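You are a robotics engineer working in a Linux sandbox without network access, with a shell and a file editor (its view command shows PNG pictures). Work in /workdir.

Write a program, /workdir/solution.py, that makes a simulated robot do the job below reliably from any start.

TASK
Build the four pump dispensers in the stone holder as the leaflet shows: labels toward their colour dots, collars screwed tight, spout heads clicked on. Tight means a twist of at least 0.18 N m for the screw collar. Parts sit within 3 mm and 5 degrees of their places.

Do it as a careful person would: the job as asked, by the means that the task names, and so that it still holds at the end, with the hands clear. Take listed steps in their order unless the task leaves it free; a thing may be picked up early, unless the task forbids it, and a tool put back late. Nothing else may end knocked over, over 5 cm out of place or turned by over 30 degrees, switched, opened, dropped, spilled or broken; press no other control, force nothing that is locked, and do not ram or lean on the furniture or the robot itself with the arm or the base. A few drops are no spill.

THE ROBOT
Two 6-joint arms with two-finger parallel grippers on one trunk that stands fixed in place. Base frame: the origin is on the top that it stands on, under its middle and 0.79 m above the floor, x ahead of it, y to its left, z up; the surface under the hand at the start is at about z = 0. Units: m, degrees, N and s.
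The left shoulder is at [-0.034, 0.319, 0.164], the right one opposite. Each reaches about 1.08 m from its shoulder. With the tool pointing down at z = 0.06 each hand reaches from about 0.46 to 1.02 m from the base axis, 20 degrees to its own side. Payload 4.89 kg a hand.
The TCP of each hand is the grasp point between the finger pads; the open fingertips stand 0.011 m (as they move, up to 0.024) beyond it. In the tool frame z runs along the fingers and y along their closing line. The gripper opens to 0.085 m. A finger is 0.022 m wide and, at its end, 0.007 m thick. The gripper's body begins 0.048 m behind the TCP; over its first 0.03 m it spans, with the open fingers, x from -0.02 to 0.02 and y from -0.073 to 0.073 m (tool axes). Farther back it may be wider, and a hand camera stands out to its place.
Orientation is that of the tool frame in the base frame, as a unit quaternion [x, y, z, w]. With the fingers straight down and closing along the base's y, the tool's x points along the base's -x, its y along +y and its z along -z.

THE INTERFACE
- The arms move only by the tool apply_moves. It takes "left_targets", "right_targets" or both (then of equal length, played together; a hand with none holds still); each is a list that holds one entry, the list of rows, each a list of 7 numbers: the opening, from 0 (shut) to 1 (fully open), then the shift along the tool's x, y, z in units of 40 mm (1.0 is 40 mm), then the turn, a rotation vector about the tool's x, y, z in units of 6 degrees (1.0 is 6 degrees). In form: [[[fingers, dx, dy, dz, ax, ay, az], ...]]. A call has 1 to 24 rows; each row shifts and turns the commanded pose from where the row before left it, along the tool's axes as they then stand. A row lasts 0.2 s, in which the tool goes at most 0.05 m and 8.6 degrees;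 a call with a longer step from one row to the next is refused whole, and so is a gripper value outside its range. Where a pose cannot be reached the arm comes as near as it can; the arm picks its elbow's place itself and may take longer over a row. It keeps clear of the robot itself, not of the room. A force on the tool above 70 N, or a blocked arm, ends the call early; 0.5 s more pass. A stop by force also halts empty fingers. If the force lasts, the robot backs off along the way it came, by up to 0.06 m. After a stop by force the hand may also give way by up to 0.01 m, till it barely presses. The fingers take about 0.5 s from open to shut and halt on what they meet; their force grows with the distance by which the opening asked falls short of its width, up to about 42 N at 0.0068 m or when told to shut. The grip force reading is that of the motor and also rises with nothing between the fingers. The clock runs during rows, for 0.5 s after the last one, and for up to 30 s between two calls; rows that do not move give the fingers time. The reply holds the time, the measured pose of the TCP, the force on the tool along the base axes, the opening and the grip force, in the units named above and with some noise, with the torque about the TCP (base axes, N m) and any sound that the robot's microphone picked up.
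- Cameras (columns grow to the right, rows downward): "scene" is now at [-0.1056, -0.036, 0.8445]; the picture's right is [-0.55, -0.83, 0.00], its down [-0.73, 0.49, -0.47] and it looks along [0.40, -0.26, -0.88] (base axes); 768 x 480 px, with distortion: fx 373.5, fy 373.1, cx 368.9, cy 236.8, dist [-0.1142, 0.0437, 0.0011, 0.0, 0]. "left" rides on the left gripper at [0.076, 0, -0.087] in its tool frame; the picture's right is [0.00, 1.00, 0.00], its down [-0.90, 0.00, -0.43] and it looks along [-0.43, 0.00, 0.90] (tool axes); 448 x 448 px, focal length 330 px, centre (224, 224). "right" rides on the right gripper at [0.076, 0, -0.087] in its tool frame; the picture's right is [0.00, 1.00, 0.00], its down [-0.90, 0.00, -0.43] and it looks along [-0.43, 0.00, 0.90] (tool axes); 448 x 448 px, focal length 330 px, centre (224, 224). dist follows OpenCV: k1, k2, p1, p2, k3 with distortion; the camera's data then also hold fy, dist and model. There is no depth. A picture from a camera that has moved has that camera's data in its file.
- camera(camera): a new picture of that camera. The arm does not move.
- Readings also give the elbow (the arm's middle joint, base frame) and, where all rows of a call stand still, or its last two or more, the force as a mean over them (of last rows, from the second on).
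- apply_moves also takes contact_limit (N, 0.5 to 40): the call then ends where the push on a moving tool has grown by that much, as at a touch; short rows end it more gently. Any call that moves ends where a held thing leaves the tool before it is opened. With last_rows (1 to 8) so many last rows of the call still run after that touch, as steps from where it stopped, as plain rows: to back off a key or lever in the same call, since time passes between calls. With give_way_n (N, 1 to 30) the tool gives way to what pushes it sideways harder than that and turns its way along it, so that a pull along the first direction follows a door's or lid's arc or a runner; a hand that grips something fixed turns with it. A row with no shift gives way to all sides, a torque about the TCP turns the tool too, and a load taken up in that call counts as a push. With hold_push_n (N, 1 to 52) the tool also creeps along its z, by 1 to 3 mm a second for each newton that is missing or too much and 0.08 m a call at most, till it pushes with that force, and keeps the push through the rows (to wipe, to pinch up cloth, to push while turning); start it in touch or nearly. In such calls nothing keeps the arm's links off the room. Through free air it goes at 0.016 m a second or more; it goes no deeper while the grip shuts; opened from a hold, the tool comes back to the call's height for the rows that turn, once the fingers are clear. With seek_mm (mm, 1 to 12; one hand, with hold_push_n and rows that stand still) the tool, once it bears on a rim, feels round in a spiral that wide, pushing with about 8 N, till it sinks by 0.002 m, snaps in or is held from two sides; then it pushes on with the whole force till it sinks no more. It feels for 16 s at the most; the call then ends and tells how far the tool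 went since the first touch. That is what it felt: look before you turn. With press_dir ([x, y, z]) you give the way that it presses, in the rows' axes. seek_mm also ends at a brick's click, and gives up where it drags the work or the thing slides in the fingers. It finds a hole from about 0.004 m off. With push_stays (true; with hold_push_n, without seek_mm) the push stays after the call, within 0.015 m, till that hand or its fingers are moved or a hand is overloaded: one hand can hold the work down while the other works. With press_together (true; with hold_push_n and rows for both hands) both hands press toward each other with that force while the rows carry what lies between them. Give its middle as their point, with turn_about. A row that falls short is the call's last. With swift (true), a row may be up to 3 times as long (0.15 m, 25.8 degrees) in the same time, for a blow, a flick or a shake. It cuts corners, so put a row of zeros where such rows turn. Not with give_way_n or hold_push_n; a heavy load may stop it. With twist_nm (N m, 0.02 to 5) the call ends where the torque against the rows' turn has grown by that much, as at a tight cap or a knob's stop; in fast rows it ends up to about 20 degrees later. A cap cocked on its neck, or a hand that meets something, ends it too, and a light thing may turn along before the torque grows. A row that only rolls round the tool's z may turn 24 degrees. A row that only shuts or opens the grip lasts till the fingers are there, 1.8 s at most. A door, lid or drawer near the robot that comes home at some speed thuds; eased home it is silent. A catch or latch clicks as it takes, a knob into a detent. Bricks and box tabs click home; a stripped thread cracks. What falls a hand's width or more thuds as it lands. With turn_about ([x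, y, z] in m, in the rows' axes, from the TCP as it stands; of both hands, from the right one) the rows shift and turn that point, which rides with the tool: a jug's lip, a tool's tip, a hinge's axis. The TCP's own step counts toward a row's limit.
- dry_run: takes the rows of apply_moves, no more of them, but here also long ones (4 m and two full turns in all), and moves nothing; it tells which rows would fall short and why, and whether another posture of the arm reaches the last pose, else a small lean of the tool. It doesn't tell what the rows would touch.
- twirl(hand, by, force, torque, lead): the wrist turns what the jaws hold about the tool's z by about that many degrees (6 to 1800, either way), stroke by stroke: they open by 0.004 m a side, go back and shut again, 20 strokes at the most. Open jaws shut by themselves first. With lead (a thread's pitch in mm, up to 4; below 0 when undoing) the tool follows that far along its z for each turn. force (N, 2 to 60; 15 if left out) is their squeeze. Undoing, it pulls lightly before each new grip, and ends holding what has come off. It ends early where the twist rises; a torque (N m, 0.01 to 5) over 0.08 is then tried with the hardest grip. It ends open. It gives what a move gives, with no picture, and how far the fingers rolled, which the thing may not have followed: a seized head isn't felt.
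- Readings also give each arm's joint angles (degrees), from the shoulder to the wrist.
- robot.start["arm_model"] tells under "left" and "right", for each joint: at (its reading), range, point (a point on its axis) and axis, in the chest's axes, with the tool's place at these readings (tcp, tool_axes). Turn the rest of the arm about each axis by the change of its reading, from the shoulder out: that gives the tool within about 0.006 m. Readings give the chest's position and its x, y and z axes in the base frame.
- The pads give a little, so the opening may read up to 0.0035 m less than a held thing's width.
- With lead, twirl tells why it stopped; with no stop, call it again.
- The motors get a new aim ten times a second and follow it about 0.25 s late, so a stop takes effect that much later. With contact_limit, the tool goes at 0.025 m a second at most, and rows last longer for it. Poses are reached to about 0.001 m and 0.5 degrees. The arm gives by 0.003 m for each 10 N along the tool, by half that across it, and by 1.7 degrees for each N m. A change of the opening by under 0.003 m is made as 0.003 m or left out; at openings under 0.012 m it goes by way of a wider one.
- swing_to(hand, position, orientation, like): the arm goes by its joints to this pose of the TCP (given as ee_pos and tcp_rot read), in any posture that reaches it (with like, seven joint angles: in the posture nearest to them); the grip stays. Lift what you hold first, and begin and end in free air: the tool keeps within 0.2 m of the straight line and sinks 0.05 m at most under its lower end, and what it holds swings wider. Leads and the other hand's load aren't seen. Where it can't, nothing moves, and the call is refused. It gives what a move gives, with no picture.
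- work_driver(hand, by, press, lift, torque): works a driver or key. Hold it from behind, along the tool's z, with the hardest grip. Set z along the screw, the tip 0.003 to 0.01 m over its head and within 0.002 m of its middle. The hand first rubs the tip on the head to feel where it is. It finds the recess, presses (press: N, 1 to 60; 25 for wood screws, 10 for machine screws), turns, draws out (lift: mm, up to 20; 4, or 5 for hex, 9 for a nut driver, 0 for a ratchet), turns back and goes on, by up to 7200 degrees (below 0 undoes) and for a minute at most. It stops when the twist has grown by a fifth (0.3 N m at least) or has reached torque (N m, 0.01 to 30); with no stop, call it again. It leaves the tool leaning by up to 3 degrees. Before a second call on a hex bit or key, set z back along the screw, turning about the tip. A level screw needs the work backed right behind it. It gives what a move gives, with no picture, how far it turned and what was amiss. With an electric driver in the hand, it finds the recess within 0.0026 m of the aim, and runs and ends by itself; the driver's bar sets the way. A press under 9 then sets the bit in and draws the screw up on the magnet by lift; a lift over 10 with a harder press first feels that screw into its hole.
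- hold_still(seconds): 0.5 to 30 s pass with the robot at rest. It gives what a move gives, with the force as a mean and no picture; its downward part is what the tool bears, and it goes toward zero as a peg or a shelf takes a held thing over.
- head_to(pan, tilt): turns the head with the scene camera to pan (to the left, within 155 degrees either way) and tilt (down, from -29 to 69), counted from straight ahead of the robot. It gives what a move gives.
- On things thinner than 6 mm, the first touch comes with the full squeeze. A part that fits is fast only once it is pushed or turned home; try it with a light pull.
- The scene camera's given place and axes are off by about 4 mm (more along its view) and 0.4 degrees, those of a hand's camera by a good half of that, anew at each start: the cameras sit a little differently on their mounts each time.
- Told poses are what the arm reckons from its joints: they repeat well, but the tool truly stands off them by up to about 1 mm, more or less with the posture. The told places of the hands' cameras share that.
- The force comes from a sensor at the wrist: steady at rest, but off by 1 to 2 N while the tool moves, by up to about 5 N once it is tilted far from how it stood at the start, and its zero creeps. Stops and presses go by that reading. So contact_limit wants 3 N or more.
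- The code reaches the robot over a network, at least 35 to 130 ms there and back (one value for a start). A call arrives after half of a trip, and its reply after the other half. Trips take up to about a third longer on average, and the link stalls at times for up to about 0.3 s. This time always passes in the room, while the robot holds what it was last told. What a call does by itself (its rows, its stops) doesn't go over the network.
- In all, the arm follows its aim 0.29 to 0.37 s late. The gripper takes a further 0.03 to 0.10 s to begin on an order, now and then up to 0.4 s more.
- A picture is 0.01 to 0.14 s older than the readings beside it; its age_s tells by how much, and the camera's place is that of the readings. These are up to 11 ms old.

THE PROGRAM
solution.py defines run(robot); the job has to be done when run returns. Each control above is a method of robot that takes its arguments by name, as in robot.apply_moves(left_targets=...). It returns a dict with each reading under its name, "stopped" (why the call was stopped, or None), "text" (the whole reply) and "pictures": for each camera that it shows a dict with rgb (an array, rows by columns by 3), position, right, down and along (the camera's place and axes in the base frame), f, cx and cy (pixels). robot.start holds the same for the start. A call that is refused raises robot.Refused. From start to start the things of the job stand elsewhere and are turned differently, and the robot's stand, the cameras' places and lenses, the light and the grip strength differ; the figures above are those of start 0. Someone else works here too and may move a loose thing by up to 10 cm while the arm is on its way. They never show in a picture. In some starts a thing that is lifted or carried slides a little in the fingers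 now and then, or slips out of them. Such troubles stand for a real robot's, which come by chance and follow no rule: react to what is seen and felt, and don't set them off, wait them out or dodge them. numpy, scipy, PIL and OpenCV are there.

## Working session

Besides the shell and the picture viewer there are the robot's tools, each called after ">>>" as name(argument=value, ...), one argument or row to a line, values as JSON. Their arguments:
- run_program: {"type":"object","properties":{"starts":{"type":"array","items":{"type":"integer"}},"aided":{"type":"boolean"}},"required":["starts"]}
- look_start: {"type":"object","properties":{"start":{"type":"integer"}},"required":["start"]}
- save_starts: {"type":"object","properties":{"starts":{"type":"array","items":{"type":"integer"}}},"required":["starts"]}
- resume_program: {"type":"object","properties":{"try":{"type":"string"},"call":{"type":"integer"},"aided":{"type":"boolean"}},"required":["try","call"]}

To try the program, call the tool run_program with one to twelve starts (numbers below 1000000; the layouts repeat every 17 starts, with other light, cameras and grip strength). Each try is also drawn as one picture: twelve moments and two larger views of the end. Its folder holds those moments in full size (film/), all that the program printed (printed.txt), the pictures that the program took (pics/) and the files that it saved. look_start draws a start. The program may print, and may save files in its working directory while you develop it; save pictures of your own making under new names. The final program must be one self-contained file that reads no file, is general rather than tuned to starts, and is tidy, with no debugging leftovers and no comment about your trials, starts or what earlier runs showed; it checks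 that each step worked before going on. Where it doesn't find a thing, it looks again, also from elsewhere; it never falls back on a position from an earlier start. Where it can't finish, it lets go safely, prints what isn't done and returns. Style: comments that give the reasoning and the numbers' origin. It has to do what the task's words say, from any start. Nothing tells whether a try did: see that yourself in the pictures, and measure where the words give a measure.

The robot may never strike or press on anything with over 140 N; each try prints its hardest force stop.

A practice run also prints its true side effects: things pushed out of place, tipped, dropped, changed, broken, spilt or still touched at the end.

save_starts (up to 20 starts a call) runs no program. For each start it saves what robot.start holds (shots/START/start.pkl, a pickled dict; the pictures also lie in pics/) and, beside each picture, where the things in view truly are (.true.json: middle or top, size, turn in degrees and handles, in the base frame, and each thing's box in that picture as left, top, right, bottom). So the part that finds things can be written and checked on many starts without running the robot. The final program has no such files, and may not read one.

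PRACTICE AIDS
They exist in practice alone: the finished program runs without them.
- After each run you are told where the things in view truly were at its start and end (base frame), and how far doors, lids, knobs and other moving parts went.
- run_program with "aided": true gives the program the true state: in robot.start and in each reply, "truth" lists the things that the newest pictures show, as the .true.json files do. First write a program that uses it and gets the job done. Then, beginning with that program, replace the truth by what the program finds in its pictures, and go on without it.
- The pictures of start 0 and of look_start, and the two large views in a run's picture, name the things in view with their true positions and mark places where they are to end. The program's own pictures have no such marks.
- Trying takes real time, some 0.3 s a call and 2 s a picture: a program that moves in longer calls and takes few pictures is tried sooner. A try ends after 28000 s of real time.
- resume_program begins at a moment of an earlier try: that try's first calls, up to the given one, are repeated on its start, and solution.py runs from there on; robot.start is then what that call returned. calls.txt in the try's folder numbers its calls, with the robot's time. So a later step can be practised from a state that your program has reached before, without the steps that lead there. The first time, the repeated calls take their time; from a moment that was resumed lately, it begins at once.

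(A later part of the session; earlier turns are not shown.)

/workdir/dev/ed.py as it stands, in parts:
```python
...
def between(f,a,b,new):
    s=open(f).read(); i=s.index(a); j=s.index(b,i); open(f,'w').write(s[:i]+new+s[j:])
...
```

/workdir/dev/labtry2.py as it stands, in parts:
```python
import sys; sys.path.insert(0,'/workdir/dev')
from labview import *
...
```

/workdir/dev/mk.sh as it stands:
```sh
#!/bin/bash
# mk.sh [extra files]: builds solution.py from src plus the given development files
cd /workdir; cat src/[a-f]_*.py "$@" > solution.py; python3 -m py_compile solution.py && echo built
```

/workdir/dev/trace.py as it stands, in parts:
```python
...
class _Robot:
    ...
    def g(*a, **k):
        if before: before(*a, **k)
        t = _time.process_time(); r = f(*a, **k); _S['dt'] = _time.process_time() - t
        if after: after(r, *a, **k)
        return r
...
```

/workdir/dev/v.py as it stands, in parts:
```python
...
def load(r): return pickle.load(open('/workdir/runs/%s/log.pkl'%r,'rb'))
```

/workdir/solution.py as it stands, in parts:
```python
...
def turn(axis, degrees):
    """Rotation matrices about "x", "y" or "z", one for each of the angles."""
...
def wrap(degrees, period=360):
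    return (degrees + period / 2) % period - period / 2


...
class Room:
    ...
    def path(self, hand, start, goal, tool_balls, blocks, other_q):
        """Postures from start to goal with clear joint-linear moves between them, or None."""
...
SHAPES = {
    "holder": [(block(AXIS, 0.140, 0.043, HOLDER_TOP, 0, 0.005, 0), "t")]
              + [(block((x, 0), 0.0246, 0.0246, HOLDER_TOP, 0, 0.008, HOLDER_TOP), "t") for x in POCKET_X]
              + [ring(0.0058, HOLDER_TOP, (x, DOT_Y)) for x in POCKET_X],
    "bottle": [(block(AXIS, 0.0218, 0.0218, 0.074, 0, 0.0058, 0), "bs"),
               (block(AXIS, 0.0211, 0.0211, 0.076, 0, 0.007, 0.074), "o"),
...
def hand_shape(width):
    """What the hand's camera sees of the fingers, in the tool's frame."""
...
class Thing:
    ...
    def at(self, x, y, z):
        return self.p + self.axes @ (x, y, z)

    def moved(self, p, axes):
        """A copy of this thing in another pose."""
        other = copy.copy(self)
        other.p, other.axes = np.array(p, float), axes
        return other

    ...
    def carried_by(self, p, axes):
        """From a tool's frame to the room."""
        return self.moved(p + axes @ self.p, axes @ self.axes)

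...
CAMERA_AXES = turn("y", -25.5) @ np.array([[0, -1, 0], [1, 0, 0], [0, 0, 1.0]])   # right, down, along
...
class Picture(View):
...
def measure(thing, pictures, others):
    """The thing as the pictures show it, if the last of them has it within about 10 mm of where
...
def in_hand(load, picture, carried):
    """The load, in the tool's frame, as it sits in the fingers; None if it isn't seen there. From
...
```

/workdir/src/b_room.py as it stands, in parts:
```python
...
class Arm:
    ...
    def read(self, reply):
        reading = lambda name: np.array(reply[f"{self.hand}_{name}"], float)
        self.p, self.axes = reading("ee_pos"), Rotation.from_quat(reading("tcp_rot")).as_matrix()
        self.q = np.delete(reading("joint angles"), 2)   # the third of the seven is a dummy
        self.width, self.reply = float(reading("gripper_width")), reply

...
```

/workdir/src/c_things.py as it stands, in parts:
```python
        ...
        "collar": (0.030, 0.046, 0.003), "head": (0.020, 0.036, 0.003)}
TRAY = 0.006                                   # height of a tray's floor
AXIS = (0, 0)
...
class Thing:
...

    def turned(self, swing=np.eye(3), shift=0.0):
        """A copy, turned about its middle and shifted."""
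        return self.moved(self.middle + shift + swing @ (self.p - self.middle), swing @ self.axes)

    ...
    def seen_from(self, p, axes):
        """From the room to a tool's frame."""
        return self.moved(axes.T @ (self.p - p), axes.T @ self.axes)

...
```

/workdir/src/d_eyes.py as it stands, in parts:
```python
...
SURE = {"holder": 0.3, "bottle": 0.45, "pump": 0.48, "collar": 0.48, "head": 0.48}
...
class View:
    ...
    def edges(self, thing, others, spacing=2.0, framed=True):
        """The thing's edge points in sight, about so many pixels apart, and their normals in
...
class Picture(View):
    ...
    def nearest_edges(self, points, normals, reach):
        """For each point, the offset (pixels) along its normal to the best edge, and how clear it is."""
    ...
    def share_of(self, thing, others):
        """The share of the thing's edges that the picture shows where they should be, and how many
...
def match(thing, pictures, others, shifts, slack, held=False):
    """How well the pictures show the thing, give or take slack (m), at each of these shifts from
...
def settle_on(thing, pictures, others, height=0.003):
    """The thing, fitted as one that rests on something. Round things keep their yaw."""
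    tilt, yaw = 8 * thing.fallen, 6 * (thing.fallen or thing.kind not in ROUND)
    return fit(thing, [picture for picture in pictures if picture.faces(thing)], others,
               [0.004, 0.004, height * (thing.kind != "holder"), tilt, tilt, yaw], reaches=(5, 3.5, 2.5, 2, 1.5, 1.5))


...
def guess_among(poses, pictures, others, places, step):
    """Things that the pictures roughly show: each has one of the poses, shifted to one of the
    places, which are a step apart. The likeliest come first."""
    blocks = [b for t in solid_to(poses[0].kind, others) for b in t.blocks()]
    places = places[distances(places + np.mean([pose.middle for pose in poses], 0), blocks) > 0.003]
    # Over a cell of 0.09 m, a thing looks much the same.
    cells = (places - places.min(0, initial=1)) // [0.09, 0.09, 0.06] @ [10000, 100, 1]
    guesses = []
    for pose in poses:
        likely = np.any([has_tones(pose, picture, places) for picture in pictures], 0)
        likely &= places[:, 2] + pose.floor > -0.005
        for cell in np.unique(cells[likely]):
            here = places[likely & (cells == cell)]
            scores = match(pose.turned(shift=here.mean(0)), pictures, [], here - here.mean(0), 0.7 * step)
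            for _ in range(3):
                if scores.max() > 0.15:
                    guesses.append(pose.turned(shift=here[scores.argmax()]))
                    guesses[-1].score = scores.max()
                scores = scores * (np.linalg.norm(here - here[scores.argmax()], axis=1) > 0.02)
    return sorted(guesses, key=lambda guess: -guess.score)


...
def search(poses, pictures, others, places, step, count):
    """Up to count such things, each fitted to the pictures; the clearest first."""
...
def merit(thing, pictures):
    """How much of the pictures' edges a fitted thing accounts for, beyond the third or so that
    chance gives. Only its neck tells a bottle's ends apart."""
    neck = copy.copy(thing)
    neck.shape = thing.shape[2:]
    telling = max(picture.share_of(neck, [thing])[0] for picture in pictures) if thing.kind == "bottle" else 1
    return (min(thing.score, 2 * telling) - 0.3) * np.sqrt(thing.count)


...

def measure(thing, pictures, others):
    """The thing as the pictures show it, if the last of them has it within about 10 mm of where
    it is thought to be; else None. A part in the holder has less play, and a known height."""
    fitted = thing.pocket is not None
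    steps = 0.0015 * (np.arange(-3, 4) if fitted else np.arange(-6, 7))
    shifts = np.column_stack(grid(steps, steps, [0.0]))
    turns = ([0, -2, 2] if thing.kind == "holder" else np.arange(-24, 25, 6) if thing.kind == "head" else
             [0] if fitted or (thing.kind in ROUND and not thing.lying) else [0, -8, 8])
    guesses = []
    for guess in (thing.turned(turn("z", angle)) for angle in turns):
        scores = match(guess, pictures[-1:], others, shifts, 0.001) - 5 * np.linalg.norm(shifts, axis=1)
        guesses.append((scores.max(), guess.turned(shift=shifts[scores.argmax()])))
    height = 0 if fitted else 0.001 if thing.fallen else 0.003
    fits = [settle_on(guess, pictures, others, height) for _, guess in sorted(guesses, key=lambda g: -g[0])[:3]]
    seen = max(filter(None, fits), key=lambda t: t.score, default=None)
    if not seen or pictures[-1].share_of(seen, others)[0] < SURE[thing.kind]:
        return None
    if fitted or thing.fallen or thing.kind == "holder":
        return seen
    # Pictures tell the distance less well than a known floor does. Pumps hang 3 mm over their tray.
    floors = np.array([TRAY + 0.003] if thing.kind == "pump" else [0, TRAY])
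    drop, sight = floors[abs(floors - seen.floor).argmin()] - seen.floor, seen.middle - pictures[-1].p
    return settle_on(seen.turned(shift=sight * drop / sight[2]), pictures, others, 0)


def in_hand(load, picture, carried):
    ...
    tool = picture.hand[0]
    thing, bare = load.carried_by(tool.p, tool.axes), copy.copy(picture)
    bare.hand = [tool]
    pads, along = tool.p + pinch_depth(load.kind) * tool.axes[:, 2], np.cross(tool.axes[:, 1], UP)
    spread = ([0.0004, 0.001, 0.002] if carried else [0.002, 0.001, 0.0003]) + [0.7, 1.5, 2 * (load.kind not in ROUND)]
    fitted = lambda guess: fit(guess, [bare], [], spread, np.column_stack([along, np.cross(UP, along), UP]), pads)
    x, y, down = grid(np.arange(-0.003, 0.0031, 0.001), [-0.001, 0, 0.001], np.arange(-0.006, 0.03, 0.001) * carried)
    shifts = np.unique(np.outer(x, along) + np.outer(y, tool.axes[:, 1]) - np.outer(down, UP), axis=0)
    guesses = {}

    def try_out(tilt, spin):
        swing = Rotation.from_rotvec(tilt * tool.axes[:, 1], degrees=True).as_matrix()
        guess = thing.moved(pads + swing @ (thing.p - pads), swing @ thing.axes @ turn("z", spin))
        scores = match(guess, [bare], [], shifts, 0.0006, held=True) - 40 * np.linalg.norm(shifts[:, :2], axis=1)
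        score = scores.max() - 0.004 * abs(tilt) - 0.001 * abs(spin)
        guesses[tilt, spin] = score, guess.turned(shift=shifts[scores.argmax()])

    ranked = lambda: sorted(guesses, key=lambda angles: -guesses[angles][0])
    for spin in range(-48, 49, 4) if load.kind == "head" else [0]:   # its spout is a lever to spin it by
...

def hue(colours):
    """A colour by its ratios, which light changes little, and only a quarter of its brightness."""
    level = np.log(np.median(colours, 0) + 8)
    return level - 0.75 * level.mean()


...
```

```bash
cd /workdir; grep -A5 "^PICK.* collar" runs/037_start109/printed.txt | cut -c1-170; for f in 321 325 330; do cat runs/036_start109/pics/${f}_left.json; echo; done; grep -h "feel.*False" runs/03[0-7]*/printed.txt | python3 -c "
import sys,re,numpy as np
v=[np.linalg.norm(np.array(re.search(r'off \[(.*?)\]',l).group(1).split(),float)) for l in sys.stdin]
v=np.array(v); v=v[v<5]; print(len(v),np.percentile(v,[50,90,99,99.7]), np.sort(v)[-20:])"
```

```text
PICK #98 t283 right collar [ 337.9 -548.     1.5] y0 heading 110 lean 0 cost 3 -> None collar [ 325.  -149.8    3. ] y90 cpu 133 real 427
    measure pic[31] collar moved [-0.1  0.8 -1.5] 0 sc 0.86 ERR [-0.2 -0.2 -0.5]
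    feel #103 t305 False off [-0.  -1.1  0.2] f [0.2 0.1 0.2] w 46.0
    measure pic[31, 32] collar moved [ 0.2 -0.1  0. ] 0 sc 0.82 ERR [ 0.  -0.2 -0.5]
    feel #106 t309 False off [-0.1 -0.3  0. ] f [-0.4  0.2  0. ] w 46.0
    feel #107 t311 True off [0.5 0.6 3.9] f [-0.1  0.1  0.2] w 46.0
--
PICK #223 t594 left collar [ 324.5 -148.5   -0.1] y90 heading 130 lean 0 cost 0 -> 0 collar [ 401.8 -300.6   91. ] y88 cpu 202 real 746
    measure pic[59] collar moved [ 0.  -0.7  0.1] 0 sc 0.79 ERR [ 0.6 -0.2 -0.5]
    feel #226 t604 False off [0.  0.4 0.4] f [-0.3 -0.2 -0.2] w 46.0
    measure pic[59, 60] collar moved [ 0.2 -0.   0. ] 0 sc 0.83 ERR [ 0.8 -0.2 -0.5]
    feel #229 t607 False off [ 0.4  0.1 -0.7] f [ 0.   0.3 -0.4] w 46.0
    feel #231 t610 False off [ 0.3 -0.   0.1] f [-0.1  0.2 -0.2] w 46.0
--
PICK #242 t627 left collar [ 344.3 -420.2    6.8] y0 heading 120 lean 0 cost 3 -> 1 collar [ 333.9 -297.9   91. ] y-2 cpu 207 real 781
    measure pic[64] collar moved [ 0.3  0.3 -0.8] 0 sc 0.74 ERR [ 0.6 -0.9 -0.5]
    feel #245 t636 False off [ 0.  -0.2  0. ] f [-0.3 -0.1  0.1] w 46.4
    measure pic[64, 65] collar moved [0.1 0.1 0. ] 0 sc 0.78 ERR [ 0.7 -0.7 -0.5]
    feel #247 t638 False off [-0.3  0.5 -0.3] f [-0.1  0.5  0. ] w 46.4
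    feel #249 t641 False off [ 0.1 -0.9 -0.3] f [-0.2 -0.1  0.2] w 46.4
--
PICK #261 t659 left collar [ 272.5 -436.1    7.1] y0 heading 230 lean 15 cost 14 -> 2 collar [ 265.9 -295.3   91. ] y-112 cpu 212 real 814
    measure pic[69] collar moved [ 0.3  0.4 -1.1] 0 sc 0.76 ERR [ 0.8 -0.7 -0.5]
    feel #264 t670 False off [ 0.2 -1.   0.3] f [-0.6 -0.7  0.8] w 46.0
    measure pic[69, 70] collar moved [-0.   0.5  0. ] 0 sc 0.78 ERR [ 0.8 -0.2 -0.5]
    feel #267 t673 False off [-0.1 -0.4  0.2] f [-0.1 -0.8  0.1] w 46.0
    feel #269 t676 False off [-0.1 -0.7  0.5] f [ 0.1 -0.4  0.1] w 46.0
--
PICK #281 t696 left collar [ 214.5 -452.3    6.6] y0 heading 250 lean 35 cost 35 -> 3 collar [ 198.  -292.7   91. ] y-102 cpu 217 real 851
    measure pic[74] collar moved [ 0.2  1.2 -0.6] 0 sc 0.91 ERR [ 0.7 -0.1 -0.5]
    feel #284 t708 False off [0.4 0.2 2.2] f [-0.9 -0.6  0.8] w 46.0
    measure pic[74, 75] collar moved [-0.1  0.   0. ] 0 sc 0.79 ERR [ 0.6 -0.1 -0.5]
    feel #287 t711 False off [-0.5 -0.2 -0.5] f [-1.1 -0.9  1.2] w 46.0
    feel #289 t714 False off [-0.2 -0.3 -0.6] f [ 0.2 -1.3  1.4] w 46.0
{"position": [0.2135, -0.4548, 0.2717], "right": [-0.9368, 0.3499, 0.0046], "down": [0.3441, 0.9235, -0.1692], "along": [-0.0634, -0.1569, -0.9855], "f": 329.8, "cx": 224.0, "cy": 224.0, "age_s": 0.03}
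{"position": [0.2126, -0.4536, 0.2718], "right": [-0.9398, 0.3418, -0.0059], "down": [0.3382, 0.9273, -0.1607], "along": [-0.0494, -0.153, -0.987], "f": 329.8, "cx": 224.0, "cy": 224.0, "age_s": 0.023}
{"position": [0.2141, -0.4534, 0.272], "right": [-0.9397, 0.3419, 0.0034], "down": [0.3366, 0.9265, -0.1683], "along": [-0.0607, -0.157, -0.9857], "f": 329.8, "cx": 224.0, "cy": 224.0, "age_s": 0.024}
753 [0.70710678 1.23449432 1.67649626 2.2386881 ] [1.55241747 1.55563492 1.55563492 1.55884573 1.56524758 1.60312195
 1.60934769 1.60934769 1.61554944 1.62480768 1.62480768 1.62788206
 1.72916165 1.83847763 1.8493242  2.20227155 2.22036033 2.24499443
 2.24944438 2.65518361]
```

```bash
cd /workdir; export OMP_NUM_THREADS=1 OPENBLAS_NUM_THREADS=1; dev/mk.sh; cat > dev/headdata.py <<'E'
import sys,glob,pickle,numpy as np
out=[]
for f in sorted(glob.glob('/workdir/runs/*/log.pkl')):
    try: L=pickle.load(open(f,'rb'))
    except Exception as e: print(f,e); continue
    n=0
    for i,d in enumerate(L):
        if 'things' not in d or 'mount' not in d or not d.get('truth'): continue
        T=[t for t in d['truth'] if t['name']=='spout head']
        held=d['load'] and d['load']['kind']=='head'
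        fitted=[t for t in d['things'] if t['kind']=='head' and t['pocket'] is not None]
        loose=d['tag']=='pick' and [t for t in d['things'] if t['kind']=='head' and t['pocket'] is None]
        if T and (held or fitted or loose): out.append(dict(d,run=f.split('/')[-2],n=i)); n+=1
    print(f.split('/')[-2],n,end='; ')
pickle.dump(out,open('/workdir/tmp/heads.pkl','wb')); 
import collections; print(len(out),collections.Counter((d['tag'],bool(d['load'] and d['load']['kind']=='head')) for d in out))
E
python3 dev/headdata.py; ls -la tmp/heads.pkl
```

```text
built
016_start0 0; 018_start13 0; 018_start3 0; 019_start14 0; 019_start7 0; 020_start0 16; 020_start3 40; 021_start0 44; 021_start13 52; 023_start3 21; 024_start14 50; 024_start16 48; 024_start2 0; 024_start5 59; 024_start7 55; 024_start9 55; 025_start2 57; 025_start4 89; 025_start6 71; 025_start8 36; 026_start10 38; 026_start11 17; 027_start10 0; 028_start10 0; 029_start1 24; 029_start15 24; 030_start17 48; 030_start19 48; 032_start1 61; 032_start15 26; 033_start15 11; 033_start5 11; 034_start16 116; 034_start3 92; 037_start104 50; 037_start105 50; 037_start106 50; 037_start109 50; 1409 Counter({('pick', False): 919, ('close_on', True): 168, ('peek', True): 102, ('sight', False): 73, ('place', True): 70, ('look_at', False): 59, ('truth', False): 7, ('straighten', False): 7, ('place', False): 4})
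-rw-r--r-- 1 agent agent 857976120 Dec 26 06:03 tmp/heads.pkl
```

```bash
cd /workdir; export OMP_NUM_THREADS=1 OPENBLAS_NUM_THREADS=1; python3 - <<'E'
import pickle,numpy as np
D=pickle.load(open('tmp/heads.pkl','rb')); out=[]
for d in D:
    T=[t for t in d['truth'] if t['name']=='spout head' and t['tilt']<8]
    def tr(p,axes):
        c=p+axes@[0,-0.01,0.01]; m=[t for t in T if np.linalg.norm(t['centre']-c)<0.016]
        return m[0] if m else None
    if d['load'] and d['load']['kind']=='head':
        l=d['load']; p=d['tcp']+d['axes']@l['p']; ax=d['axes']@l['axes']
        if ax[2,2]>0.97 and tr(p,ax): out.append(dict(d,case='held',true=tr(p,ax),rgb=d['rgb'].copy()))
        continue
    if d['tag'] in('sight','straighten','pick'):
        c=[(np.linalg.norm((t['p']-d['tcp'])[:2]),i) for i,t in enumerate(d['things']) if t['kind']=='head' and t['axes'][2,2]>0.99]
        if c and min(c)[0]<0.03+0.05*(d['tag']!='pick'):
            i=min(c)[1]; t=d['things'][i]
            if tr(t['p'],t['axes']): out.append(dict(d,case='fitted' if t['pocket'] is not None else 'loose',index=i,true=tr(t['p'],t['axes'])))
import collections; print(collections.Counter(d['case'] for d in out)); print({k:type(v).__name__+str(getattr(v,'dtype','')) for k,v in out[0].items()})
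pickle.dump(out,open('tmp/heads.pkl','wb'))
E
ls -la tmp/heads.pkl; cat > dev/headtest.py <<'E'
import sys,pickle,numpy as np,time
sys.path.insert(0,'/workdir')
from solution import *
np.set_printoptions(precision=1,suppress=True,linewidth=200)
def thing(s):
    t=Thing(s['kind'],s['p'],axes=s['axes']); t.pocket=s['pocket']; t.fallen=s.get('fallen',False)
    t.shape=SHAPES[s['kind']] if s['kind'] in('head','collar','bottle','holder') else s['shape']; return t
def picture(d):
    told=np.column_stack([d[n] for n in('right','down','along')]); axes=Rotation.from_matrix(told@CAMERA_AXES.T).as_matrix()
    hand=Thing('hand',d['tcp'],axes=axes); hand.shape=hand_shape(d['width'])
    load=[thing(d['load']).carried_by(d['tcp'],axes)] if d['load'] else []
    return Picture(d,d['tcp']+axes@d['mount'][0],axes@d['mount'][1],[hand]+load)
def spun(t,a): return t.moved(t.p,t.axes@turn('z',a))
if __name__=='__main__':
    D=[d for d in pickle.load(open('/workdir/tmp/heads.pkl','rb')) if d['case'] in sys.argv[1].split(',')]
    offs=[float(a) for a in sys.argv[2].split(',')]; rng=np.random.default_rng(1)
    for off in offs:
        res=[]; t0=time.time()
        for k,d in enumerate(D):
            pic=picture(d); a=off*rng.choice([-1,1])
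            if d['case']=='held':
                tool=pic.hand[0]; load=thing(d['load']); w=load.carried_by(tool.p,tool.axes)
                load=spun(load,wrap(d['true']['yaw']-w.yaw)*(abs(wrap(d['true']['yaw']-w.yaw))>8 and off>0)+a)
                r=in_hand(load,pic,d['tag']!='close_on'); r=r and r.carried_by(tool.p,tool.axes)
            else:
                things=[thing(s) for s in d['things']]; t=things.pop(d['index'])
                r=measure(spun(t,a),[pic],things)
            if r is None: res.append((np.nan,np.nan,np.nan)); print('   none',d['run'],d['n'],d['tag']); continue
            e=wrap(r.yaw-d['true']['yaw']); dp=np.linalg.norm((r.at(0,-0.01,0.01)-d['true']['centre'])[:2])*1e3
            res.append((e,dp,r.score))
            if abs(e)>3.5: print('   off',d['run'],d['n'],d['tag'],'err %.1f dp %.1f sc %.2f'%res[-1])
        res=np.array(res); ok=np.isfinite(res[:,0])
        print('OFFSET',off,'n',len(res),'none',(~ok).sum(),'yaw rms %.2f'%np.sqrt(np.mean(np.minimum(res[ok,0]**2,25))),'>3.5:',(abs(res[ok,0])>3.5).sum(),'dp',np.percentile(res[ok,1],[50,90,99]),'%.2fs'%((time.time()-t0)/len(D)),flush=True)
E
(python3 dev/headtest.py held 0,30 > tmp/h1.txt 2>&1 & python3 dev/headtest.py fitted 0,20,50,130 > tmp/h2.txt 2>&1; wait); grep -c "off" tmp/h1.txt; awk '/OFFSET/{print; c=0; next} c++<12' tmp/h1.txt tmp/h2.txt
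```

```text
Counter({'held': 259, 'loose': 218, 'fitted': 68})
{'position': 'ndarrayfloat64', 'right': 'ndarrayfloat64', 'down': 'ndarrayfloat64', 'along': 'ndarrayfloat64', 'f': 'float', 'cx': 'float', 'cy': 'float', 'age_s': 'float', 'rgb': 'ndarrayuint8', 'truth': 'list', 'hand': 'str', 'tcp': 'ndarrayfloat64', 'axes': 'ndarrayfloat64', 'width': 'float', 'q': 'ndarrayfloat64', 'mount': 'tuple', 'load': 'NoneType', 'things': 'list', 'call': 'int', 'tag': 'str', 'run': 'str', 'n': 'int', 'case': 'str', 'index': 'int', 'true': 'dict'}
-rw-r--r-- 1 agent agent 331932974 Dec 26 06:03 tmp/heads.pkl
44
   off 034_start16 181 peek err -17.2 dp 2.9 sc 0.64
   off 034_start16 182 place err -16.6 dp 2.4 sc 0.63
   off 037_start104 88 close_on err -31.5 dp 5.8 sc 0.66
   off 037_start104 89 peek err -55.2 dp 9.6 sc 0.89
   off 037_start104 90 place err -55.0 dp 9.4 sc 0.88
OFFSET 0.0 n 259 none 0 yaw rms 0.80 >3.5: 5 dp [0.7 1.5 4.1] 0.90s
   off 021_start0 78 close_on err -32.6 dp 4.9 sc 0.64
   off 024_start14 93 peek err -57.6 dp 9.3 sc 0.78
   off 024_start14 94 place err -31.4 dp 5.2 sc 0.70
   off 024_start16 71 peek err 29.0 dp 4.8 sc 0.74
   off 024_start9 86 close_on err 29.2 dp 4.3 sc 0.58
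   off 024_start9 93 peek err -30.6 dp 5.4 sc 0.64
   off 024_start9 94 place err -59.1 dp 9.1 sc 0.72
   off 025_start4 117 close_on err 30.2 dp 5.1 sc 0.57
   off 025_start4 145 peek err -31.7 dp 4.9 sc 0.56
   off 025_start4 163 peek err 30.7 dp 6.2 sc 0.74
   off 025_start4 165 peek err 30.3 dp 6.0 sc 0.69
   off 025_start4 166 peek err -28.4 dp 4.5 sc 0.68
OFFSET 30.0 n 259 none 0 yaw rms 2.04 >3.5: 39 dp [ 0.7  4.9 10. ] 1.25s
   off 037_start104 91 sight err -32.3 dp 5.7 sc 0.66
OFFSET 0.0 n 68 none 0 yaw rms 0.82 >3.5: 1 dp [0.5 1.1 2.8] 1.03s
   off 021_start13 120 sight err 15.8 dp 2.9 sc 0.55
   off 037_start104 91 sight err -58.4 dp 9.8 sc 0.67
OFFSET 20.0 n 68 none 0 yaw rms 1.00 >3.5: 2 dp [0.5 1.1 5.2] 1.00s
   off 021_start0 75 sight err 31.8 dp 5.0 sc 0.56
   none 021_start0 80 sight
   off 021_start0 90 sight err 28.7 dp 5.6 sc 0.55
   off 021_start13 105 sight err 23.4 dp 3.7 sc 0.56
   off 021_start13 110 sight err 27.0 dp 4.8 sc 0.52
   off 021_start13 115 sight err -37.2 dp 6.5 sc 0.48
   off 021_start13 120 sight err -20.3 dp 3.3 sc 0.52
   off 023_start3 30 sight err -31.6 dp 5.5 sc 0.59
   off 024_start14 89 sight err -52.1 dp 7.4 sc 0.48
   none 024_start14 95 sight
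   none 024_start14 101 sight
   off 024_start16 73 sight err -29.6 dp 5.6 sc 0.59
OFFSET 50.0 n 68 none 18 yaw rms 4.90 >3.5: 48 dp [ 5.6 11.9 13.2] 0.94s
   off 021_start0 75 sight err 111.8 dp 16.4 sc 0.52
   none 021_start0 80 sight
   off 021_start0 90 sight err -116.3 dp 17.3 sc 0.53
   off 021_start13 105 sight err 116.3 dp 16.8 sc 0.52
   off 021_start13 110 sight err -113.4 dp 15.9 sc 0.56
   off 021_start13 115 sight err 150.1 dp 19.2 sc 0.50
   off 021_start13 120 sight err -102.3 dp 15.3 sc 0.56
   off 023_start3 30 sight err -117.2 dp 16.9 sc 0.59
   none 024_start14 89 sight
   none 024_start14 95 sight
   none 024_start14 101 sight
   off 024_start16 73 sight err -142.3 dp 18.8 sc 0.53
OFFSET 130.0 n 68 none 28 yaw rms 5.00 >3.5: 40 dp [17.1 19.1 19.5] 0.98s
```

```bash
cd /workdir; export OMP_NUM_THREADS=1 OPENBLAS_NUM_THREADS=1; cat > /tmp/e.py <<'E'
import sys
sys.path.insert(0,'/workdir/dev'); from ed import *
sub(C,'''    def turned(self, swing=np.eye(3), shift=0.0):''','''    def piece(self, blocks):
        """A copy that has only this slice of its shape."""
        other = copy.copy(self)
        other.shape = SHAPES[self.kind][blocks]
        return other

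    def turned(self, swing=np.eye(3), shift=0.0):''')
sub(C,'''TRAY = 0.006 ''','''WHOLE, NECK, BODY, SPOUT = np.s_[:], np.s_[2:], np.s_[:-1], np.s_[-1:]   # pieces of a bottle's or head's shape
TRAY = 0.006 ''')
sub(D,'''    neck = copy.copy(thing)
    neck.shape = thing.shape[2:]
    telling = max(picture.share_of(neck, [thing])[0] for picture in pictures) if thing.kind == "bottle" else 1
''','''    telling = max(p.share_of(thing.piece(NECK), [thing])[0] for p in pictures) if thing.kind == "bottle" else 1
''')
sub(D,'''def measure(thing, pictures, others):''','''def aim_spout(head, picture, others, most=180):
    """The head, spun by up to so many degrees till its spout lies best on the picture's edges; None
    if it shows nowhere. The round body has no say in this, and a hidden spout earns nothing."""
    spins, gains = np.arange(-most, most, 3), []
    for axes in head.axes @ turn("z", spins):
        points, normals = picture.edges(head.piece(SPOUT).moved(head.p, axes), [head.piece(BODY)] + others + picture.hand)
        pixel = np.linalg.norm(head.middle - picture.p) / picture.f
        offsets, clear = picture.nearest_edges(points, normals, 3) if len(points) else (np.zeros(0),) * 2
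        gains.append(2000 * pixel * (clear * (abs(offsets) < max(1.25, 0.0007 / pixel)) - 0.4).sum())
    best = np.argmax(gains - 0.02 * abs(spins))
    if DEBUG: DEBUG.append((gains[best], max([g for g, s in zip(gains, spins) if abs(wrap(s - spins[best])) > 12])))
    return head.piece(WHOLE).moved(head.p, head.axes @ turn("z", spins[best])) if gains[best] > 3 else None


DEBUG = []


def measure(thing, pictures, others):''')
sub(D,'''    fitted = thing.pocket is not None
    steps''','''    fitted, spout = thing.pocket is not None, thing.kind == "head" and not thing.fallen
    steps''')
sub(D,'''    guesses = []
    for guess in (thing.turned(turn("z", angle)) for angle in turns):
''','''    guesses = []
    if spout:
        thing, turns = thing.piece(BODY), [0]
    for guess in (thing.turned(turn("z", angle)) for angle in turns):
''')
sub(D,'''    if not seen or pictures[-1].share_of(seen, others)[0] < SURE[thing.kind]:
''','''    if seen and spout:
        seen = aim_spout(seen, pictures[-1], others)
        seen = seen and settle_on(seen, pictures, others, height)
    if not seen or pictures[-1].share_of(seen, others)[0] < SURE[thing.kind]:
''')
between(D,'''    guesses = {}

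    def try_out''','''def hue(''','''    spout, guesses = load.kind == "head" and not load.fallen, []
    thing = thing.piece(BODY if spout else WHOLE)
    for tilt in range(-24, 25, 3) if carried else [0]:
        swing = Rotation.from_rotvec(tilt * tool.axes[:, 1], degrees=True).as_matrix()
        guess = thing.moved(pads + swing @ (thing.p - pads), swing @ thing.axes)
        scores = match(guess, [bare], [], shifts, 0.0006, held=True) - 40 * np.linalg.norm(shifts[:, :2], axis=1)
        guesses.append((scores.max() - 0.004 * abs(tilt), guess.turned(shift=shifts[scores.argmax()])))
    seen = fitted(thing)
    for _, guess in sorted(guesses, key=lambda g: -g[0])[:3]:
        other = fitted(guess)
        if other and (not seen or other.score > seen.score + 0.08):
            seen = other
    if seen and spout:   # a lever to spin it by, till it meets a finger
        seen = aim_spout(seen, bare, [], 90)
        seen = seen and fitted(seen)
    return seen.seen_from(tool.p, tool.axes) if seen and seen.score > 0.35 else None


''')
E
python3 /tmp/e.py && dev/mk.sh; python3 - <<'E'
s=open('/workdir/dev/headtest.py').read()
s=s.replace("            if r is None:","            G.append(solution.DEBUG[-1])\n            if r is None:").replace("res=[];","res=[]; G=[]; import solution; solution.DEBUG[:]=[(0,0)];")
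s=s.replace("        res=np.array(res)","        G=np.array(G); print('OFFSET gains',np.percentile(G[:,0],[0,1,5,50]),'rival',np.percentile(G[:,1],[50,95,100]),'lead',np.percentile(G[:,0]-G[:,1],[0,1,5,50]))\n        res=np.array(res)")
open('/workdir/dev/headtest.py','w').write(s)
E
(python3 dev/headtest.py held 30 > tmp/h1.txt 2>&1 & (python3 dev/headtest.py fitted 0,130; python3 dev/headtest.py loose 50) > tmp/h2.txt 2>&1; wait); awk '/OFFSET/{print; c=0; next} c++<22' tmp/h1.txt tmp/h2.txt
```

```text
built
   off 032_start1 89 close_on err 29.3 dp 5.0 sc 0.49
OFFSET gains [ 4.5  9.3 13.2 22.6] rival [1.6 5.5 9.2] lead [ 2.7  6.8 10.5 20. ]
OFFSET 30.0 n 259 none 0 yaw rms 0.57 >3.5: 1 dp [0.7 1.4 2.3] 0.67s
OFFSET gains [ 9.7 12.2 16.8 24.5] rival [0.2 2.4 5. ] lead [11.1 11.8 15.6 25.6]
OFFSET 0.0 n 68 none 0 yaw rms 0.51 >3.5: 0 dp [0.4 1.  1.4] 2.14s
OFFSET gains [ 9.4 10.8 12.7 22.7] rival [-0.1  3.2  6.6] lead [ 9.7 10.  13.1 23. ]
OFFSET 130.0 n 68 none 0 yaw rms 0.51 >3.5: 0 dp [0.4 1.  1.4] 1.44s
   none 026_start10 117 pick
   off 032_start1 87 pick err -31.8 dp 6.1 sc 0.53
   off 032_start1 88 pick err 23.8 dp 4.0 sc 0.52
OFFSET gains [10.7 13.3 15.8 24.8] rival [-4.4  2.9  5.8] lead [ 7.8 12.3 18.2 28.5]
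OFFSET 50.0 n 218 none 1 yaw rms 0.68 >3.5: 2 dp [0.6 1.1 3.7] 0.82s
```

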